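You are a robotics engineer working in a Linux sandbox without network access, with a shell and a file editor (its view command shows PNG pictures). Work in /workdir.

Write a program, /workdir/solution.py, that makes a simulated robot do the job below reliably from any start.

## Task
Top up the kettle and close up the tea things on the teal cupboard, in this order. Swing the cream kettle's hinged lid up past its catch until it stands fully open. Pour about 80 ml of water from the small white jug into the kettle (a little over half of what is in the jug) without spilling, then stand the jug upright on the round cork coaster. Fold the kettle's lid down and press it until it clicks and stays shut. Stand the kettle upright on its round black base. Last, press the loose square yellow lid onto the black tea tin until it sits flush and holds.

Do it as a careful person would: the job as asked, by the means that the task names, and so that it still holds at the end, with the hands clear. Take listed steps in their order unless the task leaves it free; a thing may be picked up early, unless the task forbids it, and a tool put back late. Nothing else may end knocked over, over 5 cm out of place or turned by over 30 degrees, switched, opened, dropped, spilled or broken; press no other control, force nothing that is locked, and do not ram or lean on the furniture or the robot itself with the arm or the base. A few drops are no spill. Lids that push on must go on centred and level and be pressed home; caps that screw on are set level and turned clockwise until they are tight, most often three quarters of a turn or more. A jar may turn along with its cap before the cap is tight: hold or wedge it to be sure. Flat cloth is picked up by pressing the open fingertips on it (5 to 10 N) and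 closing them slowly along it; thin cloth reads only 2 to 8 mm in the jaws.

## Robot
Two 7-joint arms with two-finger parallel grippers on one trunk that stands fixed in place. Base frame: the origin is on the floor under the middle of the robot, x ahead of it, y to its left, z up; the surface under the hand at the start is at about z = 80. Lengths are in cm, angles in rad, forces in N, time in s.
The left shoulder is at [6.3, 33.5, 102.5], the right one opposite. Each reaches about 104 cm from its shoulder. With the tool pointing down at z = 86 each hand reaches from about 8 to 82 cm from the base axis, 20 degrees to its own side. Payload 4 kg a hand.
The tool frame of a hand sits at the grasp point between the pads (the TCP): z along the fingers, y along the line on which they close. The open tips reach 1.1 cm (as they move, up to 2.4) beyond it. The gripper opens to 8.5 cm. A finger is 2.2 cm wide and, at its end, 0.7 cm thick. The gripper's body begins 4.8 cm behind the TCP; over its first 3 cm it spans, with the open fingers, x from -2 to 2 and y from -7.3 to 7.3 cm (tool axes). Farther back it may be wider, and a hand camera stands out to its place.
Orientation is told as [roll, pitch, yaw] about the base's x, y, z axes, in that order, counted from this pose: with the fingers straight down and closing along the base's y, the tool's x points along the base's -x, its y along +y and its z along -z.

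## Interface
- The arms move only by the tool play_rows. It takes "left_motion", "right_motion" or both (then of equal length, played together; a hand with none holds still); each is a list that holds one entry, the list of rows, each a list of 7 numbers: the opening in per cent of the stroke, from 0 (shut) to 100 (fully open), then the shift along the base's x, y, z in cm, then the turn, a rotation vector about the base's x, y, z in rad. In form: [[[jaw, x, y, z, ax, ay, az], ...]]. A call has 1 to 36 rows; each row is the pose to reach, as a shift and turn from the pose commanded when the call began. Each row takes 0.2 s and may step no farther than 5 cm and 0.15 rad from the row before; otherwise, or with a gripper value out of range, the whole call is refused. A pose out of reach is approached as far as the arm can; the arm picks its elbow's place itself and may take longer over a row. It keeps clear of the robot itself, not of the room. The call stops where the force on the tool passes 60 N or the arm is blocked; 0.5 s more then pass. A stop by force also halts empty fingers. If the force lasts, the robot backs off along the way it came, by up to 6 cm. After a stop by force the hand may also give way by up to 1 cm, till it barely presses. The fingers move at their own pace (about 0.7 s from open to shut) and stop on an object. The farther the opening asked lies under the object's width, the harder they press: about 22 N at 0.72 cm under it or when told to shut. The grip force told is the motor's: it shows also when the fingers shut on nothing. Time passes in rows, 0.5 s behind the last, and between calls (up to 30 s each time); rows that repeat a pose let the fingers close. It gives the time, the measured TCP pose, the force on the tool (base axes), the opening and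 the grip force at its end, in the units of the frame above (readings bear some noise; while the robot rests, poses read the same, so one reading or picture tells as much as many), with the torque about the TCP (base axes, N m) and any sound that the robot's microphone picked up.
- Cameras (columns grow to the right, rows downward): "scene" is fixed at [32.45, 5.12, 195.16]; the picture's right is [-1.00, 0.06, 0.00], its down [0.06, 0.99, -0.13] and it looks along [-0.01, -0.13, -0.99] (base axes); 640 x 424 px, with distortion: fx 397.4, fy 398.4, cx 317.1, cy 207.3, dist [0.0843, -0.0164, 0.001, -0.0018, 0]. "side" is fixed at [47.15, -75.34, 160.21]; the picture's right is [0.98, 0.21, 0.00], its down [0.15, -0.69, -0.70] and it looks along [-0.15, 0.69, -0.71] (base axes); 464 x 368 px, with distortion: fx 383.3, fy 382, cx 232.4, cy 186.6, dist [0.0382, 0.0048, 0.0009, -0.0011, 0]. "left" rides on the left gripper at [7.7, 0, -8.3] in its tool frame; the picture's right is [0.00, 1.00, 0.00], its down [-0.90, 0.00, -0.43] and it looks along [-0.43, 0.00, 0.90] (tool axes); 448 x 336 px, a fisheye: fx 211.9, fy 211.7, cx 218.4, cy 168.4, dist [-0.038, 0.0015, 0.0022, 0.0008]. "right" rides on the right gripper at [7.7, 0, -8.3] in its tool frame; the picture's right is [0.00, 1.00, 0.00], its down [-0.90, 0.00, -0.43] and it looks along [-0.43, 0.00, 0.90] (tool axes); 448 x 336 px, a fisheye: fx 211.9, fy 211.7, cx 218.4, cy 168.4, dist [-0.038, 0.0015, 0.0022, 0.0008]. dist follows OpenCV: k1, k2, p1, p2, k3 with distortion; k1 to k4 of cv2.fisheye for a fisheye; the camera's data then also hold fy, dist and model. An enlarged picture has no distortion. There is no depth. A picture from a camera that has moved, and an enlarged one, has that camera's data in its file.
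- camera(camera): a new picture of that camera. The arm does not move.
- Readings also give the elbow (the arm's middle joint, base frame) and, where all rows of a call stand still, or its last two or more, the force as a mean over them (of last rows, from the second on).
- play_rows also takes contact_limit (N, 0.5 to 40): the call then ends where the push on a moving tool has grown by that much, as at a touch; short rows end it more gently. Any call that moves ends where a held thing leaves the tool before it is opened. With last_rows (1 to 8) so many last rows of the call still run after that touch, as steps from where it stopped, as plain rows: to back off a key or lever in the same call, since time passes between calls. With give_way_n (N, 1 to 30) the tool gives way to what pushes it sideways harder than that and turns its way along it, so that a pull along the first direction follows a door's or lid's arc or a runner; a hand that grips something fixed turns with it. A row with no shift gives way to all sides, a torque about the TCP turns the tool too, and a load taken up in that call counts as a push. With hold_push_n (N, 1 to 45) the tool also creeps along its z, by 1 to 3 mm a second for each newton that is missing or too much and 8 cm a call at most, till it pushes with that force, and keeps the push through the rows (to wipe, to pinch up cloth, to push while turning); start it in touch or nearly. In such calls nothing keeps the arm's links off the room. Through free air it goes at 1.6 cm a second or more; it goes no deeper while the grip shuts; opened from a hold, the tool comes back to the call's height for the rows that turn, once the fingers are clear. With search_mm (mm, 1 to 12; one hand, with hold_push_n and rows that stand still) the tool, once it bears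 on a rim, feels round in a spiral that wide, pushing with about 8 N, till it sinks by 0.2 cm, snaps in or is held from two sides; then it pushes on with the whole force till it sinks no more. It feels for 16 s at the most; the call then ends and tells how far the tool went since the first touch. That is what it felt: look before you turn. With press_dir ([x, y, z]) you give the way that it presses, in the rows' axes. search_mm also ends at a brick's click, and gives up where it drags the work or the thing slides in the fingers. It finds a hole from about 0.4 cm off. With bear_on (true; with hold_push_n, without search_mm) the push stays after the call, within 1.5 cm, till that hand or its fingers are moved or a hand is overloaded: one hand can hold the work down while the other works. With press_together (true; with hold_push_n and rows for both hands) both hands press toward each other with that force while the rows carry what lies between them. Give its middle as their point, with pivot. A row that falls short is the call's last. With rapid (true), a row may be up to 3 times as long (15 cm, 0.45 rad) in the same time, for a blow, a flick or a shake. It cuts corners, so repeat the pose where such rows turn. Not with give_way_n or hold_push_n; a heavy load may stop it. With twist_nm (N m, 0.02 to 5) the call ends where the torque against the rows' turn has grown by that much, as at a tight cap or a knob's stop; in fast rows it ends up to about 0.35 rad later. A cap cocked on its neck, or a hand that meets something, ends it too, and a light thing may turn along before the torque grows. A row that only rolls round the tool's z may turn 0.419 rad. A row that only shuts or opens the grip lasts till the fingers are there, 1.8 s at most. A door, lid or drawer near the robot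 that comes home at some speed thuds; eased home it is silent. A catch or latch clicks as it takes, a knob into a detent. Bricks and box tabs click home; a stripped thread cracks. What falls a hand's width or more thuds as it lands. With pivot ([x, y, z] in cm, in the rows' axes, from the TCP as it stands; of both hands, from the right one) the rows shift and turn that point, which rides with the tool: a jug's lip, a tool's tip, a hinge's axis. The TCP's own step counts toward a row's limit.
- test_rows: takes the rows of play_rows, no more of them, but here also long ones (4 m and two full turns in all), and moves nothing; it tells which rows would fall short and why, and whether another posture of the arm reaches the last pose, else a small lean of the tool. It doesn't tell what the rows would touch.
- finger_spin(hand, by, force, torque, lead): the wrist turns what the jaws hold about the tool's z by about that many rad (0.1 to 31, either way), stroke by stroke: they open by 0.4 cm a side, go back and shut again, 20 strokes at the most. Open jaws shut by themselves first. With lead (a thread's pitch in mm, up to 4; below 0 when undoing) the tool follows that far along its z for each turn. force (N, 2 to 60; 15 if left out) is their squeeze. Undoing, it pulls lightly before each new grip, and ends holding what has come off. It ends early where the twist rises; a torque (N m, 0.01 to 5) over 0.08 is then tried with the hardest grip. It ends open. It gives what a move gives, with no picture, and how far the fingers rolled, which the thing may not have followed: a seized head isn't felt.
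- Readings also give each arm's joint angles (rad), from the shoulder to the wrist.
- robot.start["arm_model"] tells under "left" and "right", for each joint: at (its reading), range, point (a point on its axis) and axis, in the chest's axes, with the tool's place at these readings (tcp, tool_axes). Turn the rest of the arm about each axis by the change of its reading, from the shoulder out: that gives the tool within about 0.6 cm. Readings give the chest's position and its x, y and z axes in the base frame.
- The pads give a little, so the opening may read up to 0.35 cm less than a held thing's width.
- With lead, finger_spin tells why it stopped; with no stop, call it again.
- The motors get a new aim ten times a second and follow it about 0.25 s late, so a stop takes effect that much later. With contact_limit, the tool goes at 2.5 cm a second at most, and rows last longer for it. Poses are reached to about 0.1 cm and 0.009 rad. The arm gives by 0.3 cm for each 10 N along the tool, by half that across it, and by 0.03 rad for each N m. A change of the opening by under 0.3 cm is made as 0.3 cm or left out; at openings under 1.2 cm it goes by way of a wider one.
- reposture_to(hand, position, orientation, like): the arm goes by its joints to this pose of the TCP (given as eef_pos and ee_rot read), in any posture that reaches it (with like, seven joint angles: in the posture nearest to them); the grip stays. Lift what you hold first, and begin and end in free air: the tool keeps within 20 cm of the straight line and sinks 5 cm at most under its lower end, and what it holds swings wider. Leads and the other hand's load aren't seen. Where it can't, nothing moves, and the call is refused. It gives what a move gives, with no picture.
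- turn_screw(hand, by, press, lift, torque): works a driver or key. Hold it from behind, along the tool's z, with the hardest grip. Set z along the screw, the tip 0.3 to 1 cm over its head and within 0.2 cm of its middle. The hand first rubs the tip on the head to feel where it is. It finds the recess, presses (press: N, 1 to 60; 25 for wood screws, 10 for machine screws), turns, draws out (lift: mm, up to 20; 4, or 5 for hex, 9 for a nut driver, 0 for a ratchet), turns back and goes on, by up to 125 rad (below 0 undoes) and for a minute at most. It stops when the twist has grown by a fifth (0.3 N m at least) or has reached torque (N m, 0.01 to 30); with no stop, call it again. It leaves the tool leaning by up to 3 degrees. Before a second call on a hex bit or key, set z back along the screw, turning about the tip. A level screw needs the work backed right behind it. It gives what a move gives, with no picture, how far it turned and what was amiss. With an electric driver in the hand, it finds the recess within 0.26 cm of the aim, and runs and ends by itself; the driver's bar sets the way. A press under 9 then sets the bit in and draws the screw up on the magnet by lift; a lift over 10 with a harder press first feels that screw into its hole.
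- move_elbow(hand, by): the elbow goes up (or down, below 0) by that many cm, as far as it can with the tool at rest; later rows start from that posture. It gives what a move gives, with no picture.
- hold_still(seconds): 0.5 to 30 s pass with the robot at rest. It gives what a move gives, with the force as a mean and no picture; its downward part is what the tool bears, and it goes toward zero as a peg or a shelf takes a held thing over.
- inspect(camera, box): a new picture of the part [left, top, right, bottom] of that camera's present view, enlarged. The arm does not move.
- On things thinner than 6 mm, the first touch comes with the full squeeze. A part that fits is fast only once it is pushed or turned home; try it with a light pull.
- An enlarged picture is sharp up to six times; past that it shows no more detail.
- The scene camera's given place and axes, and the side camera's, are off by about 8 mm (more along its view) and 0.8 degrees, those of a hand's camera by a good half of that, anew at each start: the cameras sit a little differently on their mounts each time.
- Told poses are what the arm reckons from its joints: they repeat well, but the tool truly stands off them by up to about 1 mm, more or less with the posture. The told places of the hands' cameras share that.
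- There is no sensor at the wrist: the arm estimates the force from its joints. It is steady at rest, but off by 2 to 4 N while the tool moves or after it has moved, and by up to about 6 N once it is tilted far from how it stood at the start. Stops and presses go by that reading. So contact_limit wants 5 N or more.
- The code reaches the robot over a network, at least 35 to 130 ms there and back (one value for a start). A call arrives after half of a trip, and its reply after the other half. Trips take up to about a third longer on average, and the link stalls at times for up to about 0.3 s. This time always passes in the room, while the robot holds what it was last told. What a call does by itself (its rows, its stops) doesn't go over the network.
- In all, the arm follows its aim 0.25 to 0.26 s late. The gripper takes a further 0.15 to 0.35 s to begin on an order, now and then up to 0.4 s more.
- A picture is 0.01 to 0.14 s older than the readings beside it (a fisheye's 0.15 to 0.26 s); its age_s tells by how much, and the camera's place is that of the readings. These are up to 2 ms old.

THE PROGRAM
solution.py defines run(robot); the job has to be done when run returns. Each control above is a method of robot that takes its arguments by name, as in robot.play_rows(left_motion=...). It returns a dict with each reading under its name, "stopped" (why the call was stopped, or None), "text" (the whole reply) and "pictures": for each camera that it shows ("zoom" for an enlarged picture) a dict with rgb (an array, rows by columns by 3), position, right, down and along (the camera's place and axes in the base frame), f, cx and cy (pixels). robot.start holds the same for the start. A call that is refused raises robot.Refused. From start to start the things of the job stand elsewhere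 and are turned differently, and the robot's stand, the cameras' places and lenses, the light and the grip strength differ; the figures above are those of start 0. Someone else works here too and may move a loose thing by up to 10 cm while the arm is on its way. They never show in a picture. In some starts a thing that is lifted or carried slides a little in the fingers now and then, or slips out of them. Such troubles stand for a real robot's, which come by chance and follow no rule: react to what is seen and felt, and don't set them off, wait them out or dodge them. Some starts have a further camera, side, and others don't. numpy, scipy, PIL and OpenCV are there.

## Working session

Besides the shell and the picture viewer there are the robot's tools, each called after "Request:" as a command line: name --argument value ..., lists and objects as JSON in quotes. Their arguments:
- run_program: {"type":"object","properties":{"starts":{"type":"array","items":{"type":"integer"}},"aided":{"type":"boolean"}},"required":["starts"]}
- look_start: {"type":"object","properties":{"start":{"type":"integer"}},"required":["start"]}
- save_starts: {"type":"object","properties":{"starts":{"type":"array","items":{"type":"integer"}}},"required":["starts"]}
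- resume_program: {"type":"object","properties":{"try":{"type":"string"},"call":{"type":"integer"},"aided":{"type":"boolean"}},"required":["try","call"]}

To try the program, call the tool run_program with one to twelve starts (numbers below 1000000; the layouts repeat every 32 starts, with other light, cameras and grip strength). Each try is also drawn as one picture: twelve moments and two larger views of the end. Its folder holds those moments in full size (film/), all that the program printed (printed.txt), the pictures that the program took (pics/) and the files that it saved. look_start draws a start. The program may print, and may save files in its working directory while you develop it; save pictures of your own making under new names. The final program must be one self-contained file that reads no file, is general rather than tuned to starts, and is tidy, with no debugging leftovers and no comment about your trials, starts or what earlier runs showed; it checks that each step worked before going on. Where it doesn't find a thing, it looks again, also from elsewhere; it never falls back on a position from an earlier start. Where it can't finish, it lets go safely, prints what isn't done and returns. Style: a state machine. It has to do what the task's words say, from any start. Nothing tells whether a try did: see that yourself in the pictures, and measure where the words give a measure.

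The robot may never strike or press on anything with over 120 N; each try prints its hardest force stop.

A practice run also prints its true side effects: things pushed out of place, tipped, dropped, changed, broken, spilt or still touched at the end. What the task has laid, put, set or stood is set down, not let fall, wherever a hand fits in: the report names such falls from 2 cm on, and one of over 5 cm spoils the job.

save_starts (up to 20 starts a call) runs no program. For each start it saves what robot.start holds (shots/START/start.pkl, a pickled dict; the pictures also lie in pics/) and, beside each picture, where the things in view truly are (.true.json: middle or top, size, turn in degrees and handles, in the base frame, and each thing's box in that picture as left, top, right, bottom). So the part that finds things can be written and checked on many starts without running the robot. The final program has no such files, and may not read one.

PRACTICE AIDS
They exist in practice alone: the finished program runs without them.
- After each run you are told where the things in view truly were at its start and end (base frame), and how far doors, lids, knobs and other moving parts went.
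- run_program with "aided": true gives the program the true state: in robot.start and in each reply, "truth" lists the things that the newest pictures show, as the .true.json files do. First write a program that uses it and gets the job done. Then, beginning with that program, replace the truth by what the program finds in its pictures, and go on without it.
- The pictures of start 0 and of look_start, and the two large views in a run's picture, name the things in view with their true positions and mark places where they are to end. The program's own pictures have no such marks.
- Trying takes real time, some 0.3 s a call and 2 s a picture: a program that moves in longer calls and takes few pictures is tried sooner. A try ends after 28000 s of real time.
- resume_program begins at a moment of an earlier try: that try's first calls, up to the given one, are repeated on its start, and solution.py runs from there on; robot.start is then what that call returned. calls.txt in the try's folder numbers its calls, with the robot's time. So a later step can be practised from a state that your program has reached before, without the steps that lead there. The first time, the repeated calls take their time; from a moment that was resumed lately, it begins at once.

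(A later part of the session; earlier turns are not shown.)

View /tmp/m.png

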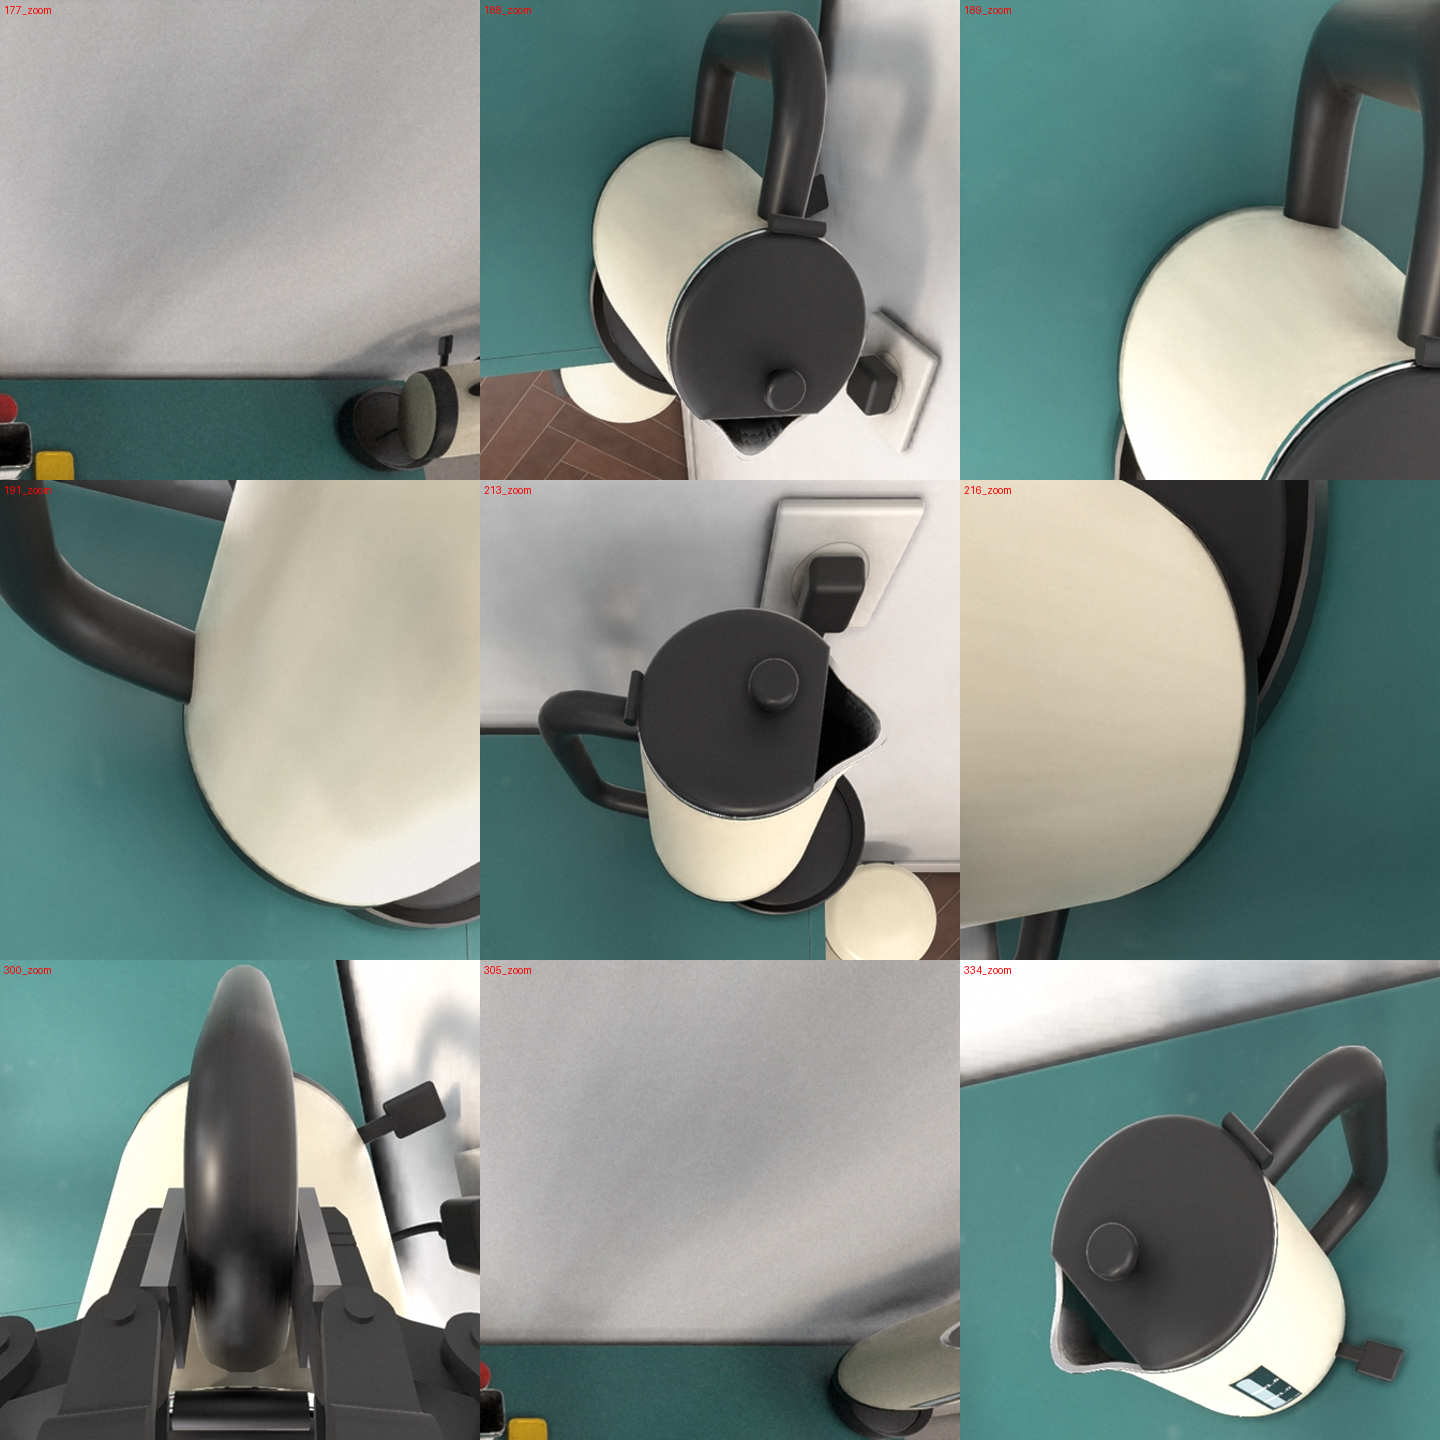

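View /tmp/m2.png

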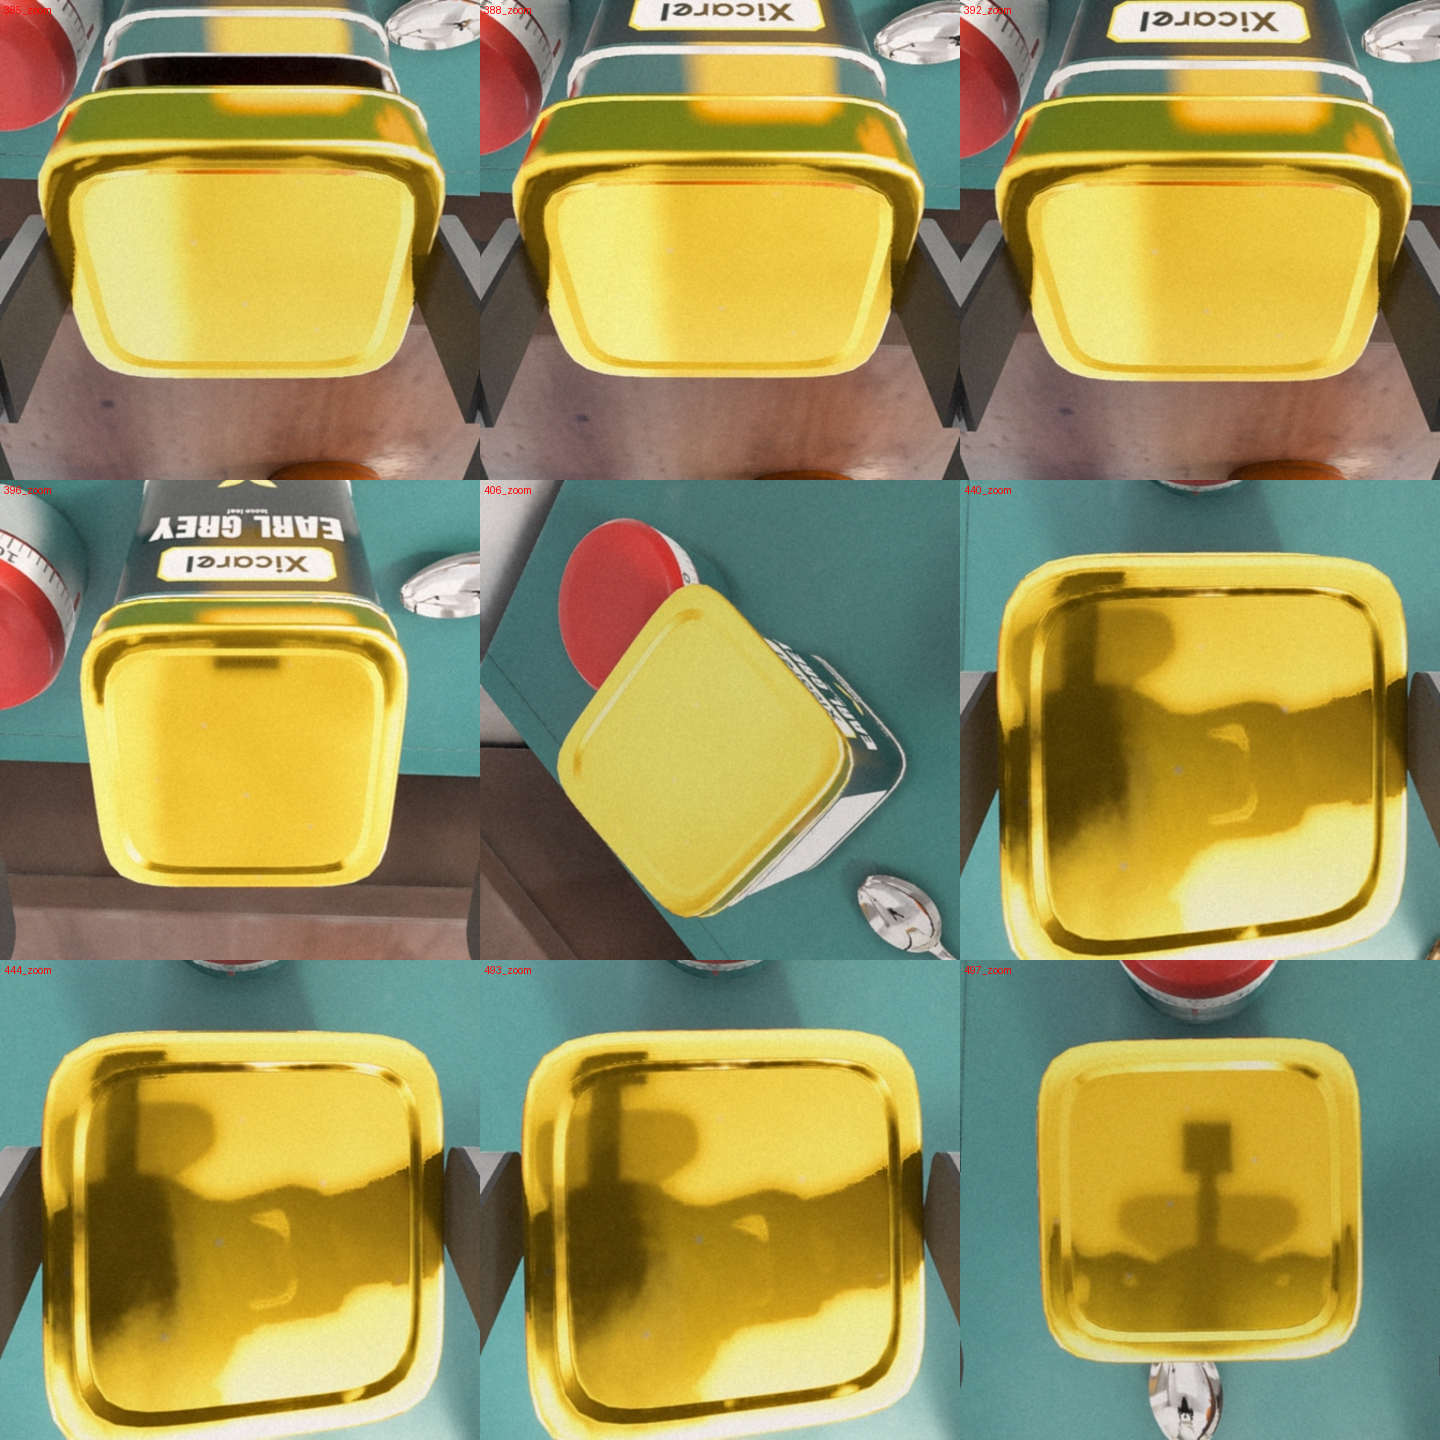

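```bash
cd /workdir; cmp solution.py keep_051.py && echo same; wc -l solution.py src/*; ls; ls -d */ | head -80
```

```text
same
  1806 solution.py
   122 src/a_geometry.py
   265 src/b_planner.py
   128 src/c_options.py
   108 src/d_controls.py
   344 src/e_vision.py
    38 src/e_water.py
   206 src/f_eyes.py
   175 src/g_choices.py
   420 src/h_job.py
  3612 total
__pycache__
build.sh
dev
grid.py
keep_041.py
keep_047.py
keep_051.py
last.sh
mont.py
pics
runs
shots
solution.py
src
start0
t.py
tab.py
v
__pycache__/
dev/
pics/
runs/
shots/
src/
start0/
v/
```

```bash
cd /workdir; cat src/g_choices.py
```

```text
# ----------------------------------------------------------------------------- looking ahead

KNOB_OPENING, HANDLE_OPENING, JUG_WIDTH = 4.6, 5.0, 7.1
JUG_LIFT, LID_LIFT = 2.0, 3.0


def cheapest_first(routes):
    return sorted(routes, key=lambda route: route.cost)


def varied(routes, count):
    """The first of the routes that differ in their hand or hold."""
    firsts = {}
    for route in routes:
        firsts.setdefault((route.hand, id(route.detail[1])), route)
    return list(firsts.values())[:count]


class Choices:
    """Chooses hands, holds and places so that the steps that follow can be done too."""

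    def __init__(self, world, planner):
        self.world, self.planner = world, planner

    @contextmanager
    def supposing(self, kettle_open=None, **poses):
        before = dict(self.world.poses), self.world.kettle_open
        self.world.poses.update(poses)
        if kettle_open is not None:
            self.world.kettle_open = kettle_open
        try:
            yield
        finally:
            self.world.poses, self.world.kettle_open = before

    def either_hand(self, options, gap, **how):
        options = list(options)
        return cheapest_first(route for hand in SIDES for route in self.planner.routes(hand, options, gap, **how))

    def swings(self, opening, **how):
        with self.supposing(kettle_open=not opening):
            options = swing_options(self.world.poses["kettle"], opening)
            return self.either_hand(options, KNOB_OPENING, touch=["kettle"], **how)

    def pours(self, hand, hold, **how):
        options = pour_options(self.world.poses["kettle"], hold)
        return self.planner.routes(hand, options, JUG_WIDTH, Load("jug", inverse(hold)), **how)

    def takes(self, name, **how):
        pose = self.world.poses[name]
        if name == "kettle":
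            return self.either_hand(kettle_take_options(pose), HANDLE_OPENING, touch=[name], **how)
        holds, lift = (JUG_TOP_HOLDS, JUG_LIFT) if name == "jug" else (LID_HOLDS, LID_LIFT)
        return self.either_hand(take_options([(pose, 0)], holds, lift), 8.5, touch=[name], **how)

    def puts(self, name, hand, hold, stands, onto=(), hang=KETTLE_HANG, **how):
        if name == "kettle":
            options, gap = kettle_put_options(hold, hang, stands), HANDLE_OPENING
        else:
            options, gap = put_options(hold, stands, JUG_LIFT if name == "jug" else LID_LIFT), 8.5
        return self.planner.routes(hand, options, gap, Load(name, inverse(hold)), touch=onto, **how)

    def transfers(self, name, stands, onto=(), **how):
        """Pairs of routes that take a thing and put it on one of the stands, the cheapest first."""
        pairs = [(take, put) for take in varied(self.takes(name, keep=40, **how), 5 * self.planner.effort)
                 for put in self.puts(name, take.hand, take.detail[1], stands, onto, joints=take.joints, **how)]
        return sorted(pairs, key=lambda pair: pair[0].cost + pair[1].cost)

    def seats(self, name):
        """The ways in which a thing may stand on its seat. The kettle's handle and switch keep off the mains cord."""
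        under, height = SEATS[name]
        pose = self.world.poses[under]
        yaws = yaw_of(pose) + circle(4 if name == "lid" else 24)
        stands = [standing(*pose[:2, 3], yaw, TABLE + height) for yaw in yaws]
        if name != "kettle":
            return [(stand, 0.0) for stand in stands]
        cords = [np.arctan2(*apply(inverse(stand), self.world.poses["plug"][:3, 3])[1::-1]) for stand in stands]
        costs = np.interp(np.degrees(cords), (-180, -110, -60, 30, 70, 110, 180), (2, 2, 6, 6, 0, 0, 2))
        return list(zip(stands, costs))

    def own_room(self, name, poses):
        """The free distance round a thing at each of the poses on the table."""
        spheres = np.array(SPHERES[name])
        return self.world.room(apply(poses, spheres[:, :3]), spheres[:, 3], {name: np.True_}, np.True_).min(axis=1)

    def free_stands(self, name, spacing, count):
        """Places on the bare top where a thing could stand, costed by their distance from where it is."""
        here = self.world.poses[name]
        front = self.world.wall - CUPBOARD_DEPTH + (10 if name == "kettle" else 6)
        spots = [here[:2, 3], *product(np.arange(front, self.world.wall - 6, spacing), np.arange(-30, 31, spacing))]
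        stands = np.array([standing(x, y, yaw) for (x, y), yaw in product(spots, circle(count))])
        return [(stand, apart(here, stand)[0] / 8 + max(0, 3 - room))
                for stand, room in zip(stands, self.own_room(name, stands)) if room > 1.5]

    def pouring_take(self, **how):
        """A way to take the jug from the side, where it stands, from which it can be poured."""
        options = take_options([(self.world.poses["jug"], 0)], JUG_SIDE_HOLDS, JUG_LIFT)
        found = []
        with self.supposing(kettle_open=True):
            for take in self.either_hand(options, 8.5, touch=["jug"], **how):
                hold = take.detail[1]
                pours = self.pours(take.hand, hold, joints=take.joints, **how)
                if len(pours) > 1:
                    direct = self.puts("jug", take.hand, hold, self.seats("jug"), ["coaster"], joints=pours[0].joints)
                    found.append(take._replace(cost=take.cost + pours[0].cost + (direct[0].cost if direct else 4)))
        return min(found, key=lambda take: take.cost, default=None)

    def pouring_holds(self, **how):
        """The hands and holds with which the kettle could be filled with ease, the best first."""
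        found = []
        with self.supposing(kettle_open=True):
            for hold, cost in JUG_SIDE_HOLDS:
                load = Load("jug", inverse(hold))
                options = [option for option in pour_options(self.world.poses["kettle"], hold, heights=(4.0, 5.5))
                           if self.planner.hand_room(np.array(option.poses[:9]), JUG_WIDTH, load).min() > how["tight"]]
                for hand in SIDES:
                    routes = self.planner.routes(hand, options, JUG_WIDTH, ignore=["jug"], keep=8, tries=6, **how)
                    if routes and routes[0].cost < 5:
                        found.append((routes[0].cost + cost, hand, hold))
        return sorted(found, key=lambda entry: entry[0])

    def jug_move(self, **how):
        """Routes that move the jug to where it can be taken for pouring."""
        stands = self.free_stands("jug", 7.0, 12)
        tried, found = [], []
        for _, hand, hold in self.pouring_holds(**how):
            with self.supposing(kettle_open=True):
                options = take_options(stands, [(hold, 0)], JUG_LIFT)
                takes = self.planner.routes(hand, options, 8.5, ignore=["jug"], keep=60, tries=5, **how)
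            for stand in [take.detail[0] for take in takes if id(take.detail[0]) not in tried][:3]:
                tried.append(id(stand))
                with self.supposing(jug=stand):
                    take = self.pouring_take(**how)
                pairs = take and self.transfers("jug", [(stand, 0)], tight=0.4)
                if pairs:
                    found.append((take.cost + pairs[0][0].cost + pairs[0][1].cost, pairs[0]))
            if len(found) >= 3:
                break
        return min(found, key=lambda entry: entry[0], default=(0, None))[1]

    def slides(self, stands):
        """For each of the stands in turn that can be reached, a route that slides the kettle there by its handle."""
        here = self.world.poses["kettle"]
        options = take_options([(here, 0)], KETTLE_HOLDS, 0.1)
        grips = self.either_hand(options, HANDLE_OPENING, touch=["kettle"], tight=0.3)
        needed = min(1.2, self.own_room("kettle", here[None])[0] - 0.2)
        for stand in stands if grips else []:
            paths = [(sliding(here, stand, long_way, lead), 2 * long_way + 0.3 * abs(lead))
                     for long_way, lead in product((0, 1), (0, -1, 1))]
            paths = [(path, cost) for path, cost in paths if self.own_room("kettle", path).min() > needed]
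            found = []
            for grip in varied(grips, 6):
                hold = grip.detail[1]
                options = [Option(list(shift(z=0.1) @ path @ hold), cost) for path, cost in paths]
                for slide in self.planner.routes(grip.hand, options, HANDLE_OPENING, Load("kettle", inverse(hold)),
                                                 joints=grip.joints, tight=min(0.3, needed), tries=1):
                    poses = grip.poses[:2] + slide.poses
                    found.append(grip._replace(poses=poses, detail=stand, cost=grip.cost + slide.cost))
            if found:
                yield cheapest_first(found)[0]

    def kettle_slide(self, serves):
        """A route that slides the kettle to where it serves. Near places with the handle to the right come first."""
        def rank(entry):
            stand, cost = entry
            chance = self.planner.random.uniform(0, self.planner.effort)
            return cost + 1.5 * stand[1, 0] + max(0, stand[0, 3] - 50) / 4 + chance

        ranked = sorted(self.free_stands("kettle", 6.0, 8), key=rank)
        for route in islice(self.slides(stand for stand, _ in ranked), 8):
            with self.supposing(kettle=route.detail):
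                if serves():
                    return route
```

```bash
cd /workdir; cat src/h_job.py
```

```text
# ----------------------------------------------------------------------------- the job

POUR_ML, LEAST_ML, SHARE_POURED = 80.0, 64.0, 0.56
OUTLOOKS, LID_PLAY = (10, 24, -2, 17, 31), 0.14
# What the fingers read when they have shut on each part.
KNOB_WIDTHS, HANDLE_WIDTHS, LID_WIDTHS = (1.9, 2.8), (1.9, 2.8), (7.8, 8.35)
NECK_WIDTHS, BELLY_WIDTHS = (5.6, 6.7), (6.4, 7.6)
# How far the fingers open to let go of each thing, and how far they draw back.
RELEASES = {"kettle": (HANDLE_OPENING, 6), "jug": (8.2, STAND_OFF), "lid": (8.5, 6)}


class Job:
    """The states of the job. Each does its step, checks it and gives the name of the state that follows."""

    def __init__(self, robot):
        chest = np.array(robot.start["chest position"])
        self.world = World()
        self.planner = Planner(self.world, {hand: Arm(robot.start["arm_model"][hand], chest) for hand in SIDES})
        self.controls = Controls(robot, self.planner)
        self.choices = Choices(self.world, self.planner)
        self.eyes = Eyes(self.world, self.planner, self.controls)
        self.hand = self.held = self.hold = self.first_hold = self.taken_from = self.bare_base = None
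        self.resume_at, self.visits = "arrange", Counter()
        self.first_fill, self.short_pours, self.near_misses = None, 0, 0

    # ------------------------------------------------------------------------- shared moves

    def plan(self, routes, what):
        """The best route of a search that the robot can follow."""
        return self.planner.insist(lambda: next(filter(self.controls.can_follow, routes()[:6]), None), what)

    def park(self):
        if self.hand:
            self.controls.park(self.hand)
        self.hand = None

    def study(self, name, slants=FROM_ABOVE):
        """Measure a thing closely, with the hand that is at work if it can get a view."""
        if self.hand:
            try:
                self.eyes.study(name, self.hand, slants)
                return
            except NoWay:
                self.park()
        self.hand = self.eyes.study(name, None, slants)

    def gauge(self, least, most):
        """Measure the jug and give the ml in it, or None if no water line within those bounds shows from any slant."""
        for slants in (ASLANT, ((0.35, 0),), ((0.6, 0),)):
            self.study("jug", slants)
            fill = water_seen(self.eyes.last_view, self.world.poses["jug"], least, most)
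            if fill:
                return fill
        return None

    def offset(self, name):
        """From the middle of a thing to that of its seat, on the level."""
        return (self.world.poses[SEATS[name][0]][:3, 3] - self.world.poses[name][:3, 3]) * (1, 1, 0)

    def track(self):
        if self.held:
            self.world.poses[self.held] = self.controls.pose(self.hand) @ inverse(self.hold)

    def correction(self, name):
        """Look at a thing from where the hand is and give the change that fits a plan to where it is seen."""
        self.track()
        expected = self.world.poses[name]
        self.eyes.confirm(name, self.hand)
        seen = self.world.poses[name]
        distance, angle = apart(expected, seen)
        if distance > 1.5 or angle > 0.2:
            raise Trouble(f"the {name} is no longer where it was")
        return seen @ inverse(expected)

    def seize(self, name, route, opening, widths):
        """Reach for a thing along a route and shut the fingers on the expected width. Gives the rest of the route."""
        self.hand = route.hand
        self.controls.openings[self.hand] = opening
        self.controls.move(self.hand, route.way, BRISK, rest=1)
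        poses = self.correction(name) @ np.array(route.poses)
        self.controls.move(self.hand, poses[:1], GENTLE)
        if self.controls.move(self.hand, poses[1:2], GENTLE, rest=1, contact_limit=9):
            raise Trouble(f"the hand met something on its way to the {name}")
        if not widths[0] < self.controls.grip(self.hand, 0) < widths[1]:
            raise Trouble(f"the fingers did not close on the {name} as they should")
        return poses[2:]

    def let_go(self, opening, distance):
        self.controls.grip(self.hand, opening)
        self.held = None
        self.controls.move(self.hand, [backed(self.controls.pose(self.hand), distance)], GENTLE, slack=4)

    def take(self, name, route, widths):
        """Pick a thing up and find out how it lies in the hand."""
        poses = self.seize(name, route, HANDLE_OPENING if name == "kettle" else 8.5, widths)
        self.held, self.taken_from = name, self.world.poses[name]
        self.hold = self.first_hold = route.detail[1]
        self.controls.move(self.hand, poses, GENTLE, rest=3)
        self.check_hold()

    def check_hold(self):
        """See how the held thing lies in the fingers now."""
        self.track()
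        self.hold = self.eyes.hold_on(self.held, self.hand)
        distance, angle = apart(self.hold, self.first_hold)
        if distance > 1.2 or (self.held == "lid" and angle > 0.35):
            raise Trouble(f"the {self.held} has slid in the fingers")

    def hang(self):
        return tilt_of(self.controls.pose(self.hand) @ inverse(self.hold))

    def carry(self, stands, onto=(), tight=0.2):
        """Carry the held thing to just above one of the stands. Gives that stand and the swivel for setting it down."""
        route = self.plan(
            lambda: self.choices.puts(self.held, self.hand, self.hold, stands, onto, self.hang(), tight=tight),
            f"set the {self.held} down")
        self.controls.move(self.hand, route.way, STEADY, rest=3)
        return route.detail

    def lower(self, stand, swivel=0.0):
        """Set the held thing down on the stand under it and let go."""
        name, hand = self.held, self.hand
        if name == "kettle":
            rock = rocking(stand, self.hold @ turn(y=swivel), self.hold, self.hang())[::-1]
            self.controls.move(hand, [shift(z=0.8) @ rock[0]], GENTLE)
            self.controls.move(hand, rock[:-1], CREEP, rest=2)
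            self.controls.move(hand, [shift(z=-0.2) @ rock[-1]], FEEL, contact_limit=9)
        else:
            self.controls.move(hand, [shift(z=-0.15) @ stand @ self.hold], CREEP, rest=1, contact_limit=9)
        self.world.poses[name] = stand
        if name == "jug" and tilt_of(self.hold) > 0.7:
            # The finger in the handle has to leave by the way that it came in.
            self.controls.grip(hand, JUG_WIDTH + 0.6)
            self.controls.move(hand, [stand @ self.first_hold], CREEP)
        self.let_go(*RELEASES[name])

    def put(self, stands, onto=()):
        """Carry the held thing to one of the stands, see that all is as expected and set it down."""
        stand, swivel = self.carry(stands, onto)
        for seat in onto:
            self.correction(seat)
        self.check_hold()
        self.lower(stand, swivel)

    def feel_for_neck(self, stand):
        """The place near a stand where the held lid sinks over the tin's neck with its highest edge too.

        The lid is lifted from one place to the next, so as not to drag the tin.
        """
        for step in sorted(product(range(-2, 3), repeat=2), key=np.linalg.norm):
            place = stand @ shift(*LID_PLAY * np.array(step))
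            self.controls.move(self.hand, [shift(z=1.7) @ place @ self.hold], GENTLE, rest=2)
            self.controls.move(self.hand, [shift(z=0.2) @ place @ self.hold], FEEL, contact_limit=6)
            self.check_hold()
            height = self.world.poses["lid"][2, 3] - stand[2, 3]
            if height + 3.9 * self.hang() < 0.95:
                return place
            self.controls.move(self.hand, [shift(z=2.2 - height) @ self.controls.pose(self.hand)], CREEP)
        raise Trouble("the yellow lid does not go down over the tin")

    def slide(self, route):
        """Slide the kettle by its handle."""
        self.controls.move(route.hand, self.seize("kettle", route, HANDLE_OPENING, HANDLE_WIDTHS), GENTLE, rest=2)
        self.world.poses["kettle"] = route.detail
        self.let_go(*RELEASES["kettle"])

    def swing(self, opening):
        """Swing the kettle's lid by its knob, and keep hold of it."""
        route = self.plan(lambda: self.choices.swings(opening, tight=0.3), "swing the kettle's lid")
        poses = self.seize("kettle", route, KNOB_OPENING, KNOB_WIDTHS)
        self.world.kettle_open = True
        self.controls.move(self.hand, poses[:-1], GENTLE, rest=2)

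    def press(self, point, force, names):
        """Press down on a point with the shut fingers."""
        route = self.plan(lambda: self.choices.either_hand(press_options(point), 0, touch=names, tight=0.2),
                          f"press on the {names[0]}")
        self.hand = route.hand
        self.controls.openings[self.hand] = 0
        self.controls.move(self.hand, route.way, BRISK)
        self.controls.move(self.hand, [shift(z=0.3) @ route.poses[1]], GENTLE, contact_limit=9)
        self.controls.wait(self.hand, 15, hold_push_n=force, press_dir=[0, 0, -1])
        self.controls.move(self.hand, [shift(z=2) @ route.poses[0]], GENTLE, slack=4)

    # ------------------------------------------------------------------------- states

    def survey(self):
        self.eyes.survey(OUTLOOKS[(self.visits["survey"] - 1) % len(OUTLOOKS)])
        self.visits["survey"] = 0
        if self.bare_base is None:
            self.bare_base = self.world.poses["base"]
        return self.resume_at

    def recover(self):
        """After a trouble: set down what is held, let go and draw back."""
        if self.held and self.controls.gap(self.hand) > 1.0:
            self.track()
            if np.linalg.norm((self.world.poses[self.held] - self.taken_from)[:2, 3]) > 1.5:
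                self.controls.move(self.hand, [shift(z=3) @ self.controls.pose(self.hand)], CREEP, slack=4)
                stands = [(self.taken_from, 0)] + self.choices.free_stands(self.held, 7.0, 8)
                self.taken_from, _ = self.carry(stands, tight=-1)
            self.lower(self.taken_from)
        elif self.hand:
            self.let_go(min(8.5, self.controls.gap(self.hand) + 2.5), 7)
        self.park()
        self.visits["recover"] = 0
        return "survey"

    def arrange(self):
        """Turn or shift the kettle and the jug, if need be, to where the arms can work with them."""
        if not self.first_fill:
            self.first_fill = self.gauge(1.4 * POUR_ML, 2.1 * POUR_ML) or POUR_ML / SHARE_POURED
        else:
            self.study("jug")
        self.study("kettle")
        self.park()
        choices, efforts = self.choices, (1, 2, 3)[:2 * self.visits["arrange"] - 1]

        def swings():
            return choices.swings(True, tight=0.5) and choices.swings(False, tight=0.5)

        if swings():
            if self.planner.search(lambda: choices.pouring_take(tight=0.9 - 0.1 * len(efforts)), efforts):
                return "take_jug" if self.world.kettle_open else "open_lid"
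            pair = self.planner.search(lambda: choices.jug_move(tight=0.9), efforts)
            if pair:
                self.take("jug", pair[0], NECK_WIDTHS)
                self.put([(pair[1].detail[0], 0)])
                return "arrange"
        self.slide(self.planner.insist(lambda: choices.kettle_slide(lambda: swings() and (
            choices.pouring_take(tight=1.0) or choices.jug_move(tight=1.0))), "bring the kettle within reach"))
        return "arrange"

    def open_lid(self):
        self.swing(True)
        self.let_go(KNOB_OPENING, 5)
        self.study("kettle")
        if not self.world.kettle_open:
            raise Trouble("the kettle's lid does not stand open")
        self.controls.heard["click"] = 0
        self.study("coaster")
        self.park()
        return "take_jug"

    def take_jug(self):
        route = self.planner.insist(lambda: self.choices.pouring_take(tight=0.4), "take the jug")
        self.take("jug", route, BELLY_WIDTHS)
        return "pour"

    def pour(self):
        """Tip the jug just so far that it keeps what is to stay in it. If it shifts in the fingers, begin again."""
        hand = self.hand
        route = self.plan(lambda: self.choices.pours(hand, self.hold, tight=0.3, tries=16), "pour from the jug")
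        self.controls.move(hand, route.way, STEADY, rest=3)
        mouth, height = self.correction("kettle") @ route.detail[0], route.detail[1]
        self.check_hold()
        onset, gap = tilt_that_keeps(self.first_fill), self.controls.gap(hand)
        goal = tilt_that_keeps(self.first_fill - POUR_ML) + 0.04 * max(0, self.short_pours - 1)

        def tip(last, pace, rest):
            """Tip the jug, and tell whether the fingers are still as far apart as before."""
            tilts = np.linspace(self.hang(), last, 12)
            self.controls.move(hand, [pouring_jug(mouth, tilt, height) @ self.hold for tilt in tilts], pace, rest)
            return abs(self.controls.gap(hand) - gap) < 0.06

        try:
            steady = tip(onset - 0.1, GENTLE, 0) and tip(goal - 0.1, TRICKLE, 4) and tip(goal, TRICKLE, 20)
        finally:
            tip(0, GENTLE, 8)
        self.check_hold()
        return "set_jug" if steady else "pour"

    def set_jug(self):
        try:
            self.put(self.choices.seats("jug"), ["coaster"])
        except NoWay:
            self.put([(self.taken_from, 0)] + self.choices.free_stands("jug", 7.0, 12))
        return "check_jug"

    def check_jug(self):
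        """See that enough has been poured and that the jug stands well within the coaster."""
        fill = self.gauge(0, self.first_fill + 10)
        if np.linalg.norm(self.offset("jug")) > 4 or not self.eyes.remeasure("coaster", self.hand):
            self.study("coaster")
        self.park()
        if self.world.kettle_open and fill:
            print(f"Poured: {self.first_fill - fill:.0f} of {self.first_fill:.0f} ml")
            if self.first_fill - fill < LEAST_ML:
                self.short_pours += 1
                return "arrange"
        if np.linalg.norm(self.offset("jug")) < 1.3:
            return "close_lid"
        stands = self.choices.seats("jug")
        take, _ = self.planner.insist(lambda: self.choices.transfers("jug", stands, ["coaster"], tight=0.3),
                                      "move the jug to the coaster")
        self.take("jug", take, NECK_WIDTHS)
        return "set_jug"

    def close_lid(self):
        if self.world.kettle_open:
            self.swing(False)
            self.controls.wait(self.hand, 10, hold_push_n=15, press_dir=[0, 0, -1])
            self.let_go(KNOB_OPENING, 5)
        elif not self.controls.heard["click"]:
            self.press(apply(self.world.poses["kettle"], (KNOB[0], 0, KNOB_TOP)), 25, ["kettle"])
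        self.study("kettle")
        if self.world.kettle_open or not self.controls.heard["click"]:
            raise Trouble("the kettle's lid has not clicked shut")
        return "check_kettle" if np.linalg.norm(self.offset("kettle")) < 3 else "move_kettle"

    def move_kettle(self):
        on_table = self.world.poses["kettle"][2, 3] < TABLE + 0.5
        if on_table:
            self.study("base")
            self.bare_base = self.world.poses["base"]
        self.park()
        stands = self.choices.seats("kettle")

        def transfers():
            return self.choices.transfers("kettle", stands, ["base"], tight=0.3)

        def easy():
            return any(take.cost + put.cost < 6 + 3 * self.planner.effort for take, put in transfers())

        pair = self.planner.search(transfers)
        if on_table and (not pair or pair[0].cost + pair[1].cost > 5 + 5 * self.visits["move_kettle"]):
            self.slide(self.planner.insist(lambda: self.choices.kettle_slide(easy), "bring the kettle within reach"))
            self.study("kettle")
            return "move_kettle"
        if not pair:
            raise NoWay("found no way to lift the kettle")
        self.take("kettle", pair[0], HANDLE_WIDTHS)
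        self.put(stands, ["base"])
        return "check_kettle"

    def check_kettle(self):
        """See how the kettle stands, and set it down anew if it is off the middle of its base.

        Each time that it bears on a taut cord it pulls the base aside, so the farther that has gone, the less is asked.
        """
        self.study("kettle", ASLANT)
        if not self.eyes.find_base(self.hand) and np.linalg.norm(self.offset("kettle")) < 2:
            self.study("base", ASLANT)
        self.park()
        distance, lean = np.linalg.norm(self.offset("kettle")), tilt_of(self.world.poses["kettle"])
        pulled = min(5, apart(self.world.poses["base"], self.bare_base)[0])
        if distance > 0.9 + 0.6 * self.near_misses + 0.25 * pulled:
            self.near_misses += distance < 4
            return "move_kettle"
        print(f"The kettle stands {distance:.1f} cm off the middle of its base and leans by {np.degrees(lean):.0f} deg")
        return "review" if self.controls.heard["snap"] else "set_lid"

    def set_lid(self):
        """Put the yellow lid on the tin, which is measured by the hand that carries the lid."""
        self.study("lid")
        self.park()
        stands = self.choices.seats("lid")
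        take, _ = self.planner.insist(lambda: self.choices.transfers("lid", stands, ["tin"], tight=0.2),
                                      "carry the yellow lid")
        if not self.world.bears("tin"):
            self.hand = take.hand
            self.study("tin")
            self.park()
        self.take("lid", take, LID_WIDTHS)
        stand, _ = self.carry(self.choices.seats("lid"), ["tin"])
        stand = self.correction("tin") @ stand
        self.check_hold()
        self.lower(self.feel_for_neck(stand))
        self.eyes.confirm("lid", self.hand)
        self.park()
        return "press_lid"

    def press_lid(self):
        self.press(apply(self.world.poses["lid"], (0, 0, 1.8)), 35, ["lid", "tin"])
        self.study("lid", ASLANT)
        self.park()
        if not self.controls.heard["snap"]:
            raise Trouble("the yellow lid has not snapped home")
        return "review"

    def review(self):
        """See from the parked hands that the jug and the kettle still stand where they were put."""
        for name, leeway, remedy in (("jug", 2.5, "check_jug"), ("kettle", 3.5, "check_kettle")):
            self.eyes.confirm(name, "left" if self.world.poses[name][1, 3] > 0 else "right")
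            if np.linalg.norm(self.offset(name)) > leeway:
                return remedy
        return "done"


# The steps of the job, each with its states.
STEPS = {"opening the kettle and pouring the water": ("arrange", "open_lid", "take_jug", "pour"),
         "standing the jug on the coaster": ("set_jug", "check_jug"),
         "shutting the kettle": ("close_lid",),
         "standing the kettle on its base": ("move_kettle", "check_kettle"),
         "pressing the lid onto the tin": ("set_lid", "press_lid"),
         "the last check": ("review",)}
# Where to go on after a trouble, if not in the same state.
RETRY = {"open_lid": "arrange", "take_jug": "arrange", "pour": "arrange", "set_jug": "check_jug",
         "move_kettle": "check_kettle", "press_lid": "set_lid"}
MOST_VISITS = 7


def run(robot):
    job, state = Job(robot), "survey"
    while state != "done" and job.visits[state] < MOST_VISITS:
        job.visits[state] += 1
        if state not in ("survey", "recover"):
            job.resume_at = RETRY.get(state, state)
        try:
            state = getattr(job, state)()
        except Trouble as trouble:
            print(f"{state}: {trouble}")
            state = "recover"
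    if state == "done":
        print("Done: the kettle's lid clicked shut and the tin's lid snapped home")
        return
    with suppress(Trouble):
        job.recover()
    unfinished = dropwhile(lambda step: job.resume_at not in STEPS[step], STEPS)
    print("Not done: " + "; ".join(unfinished))
```

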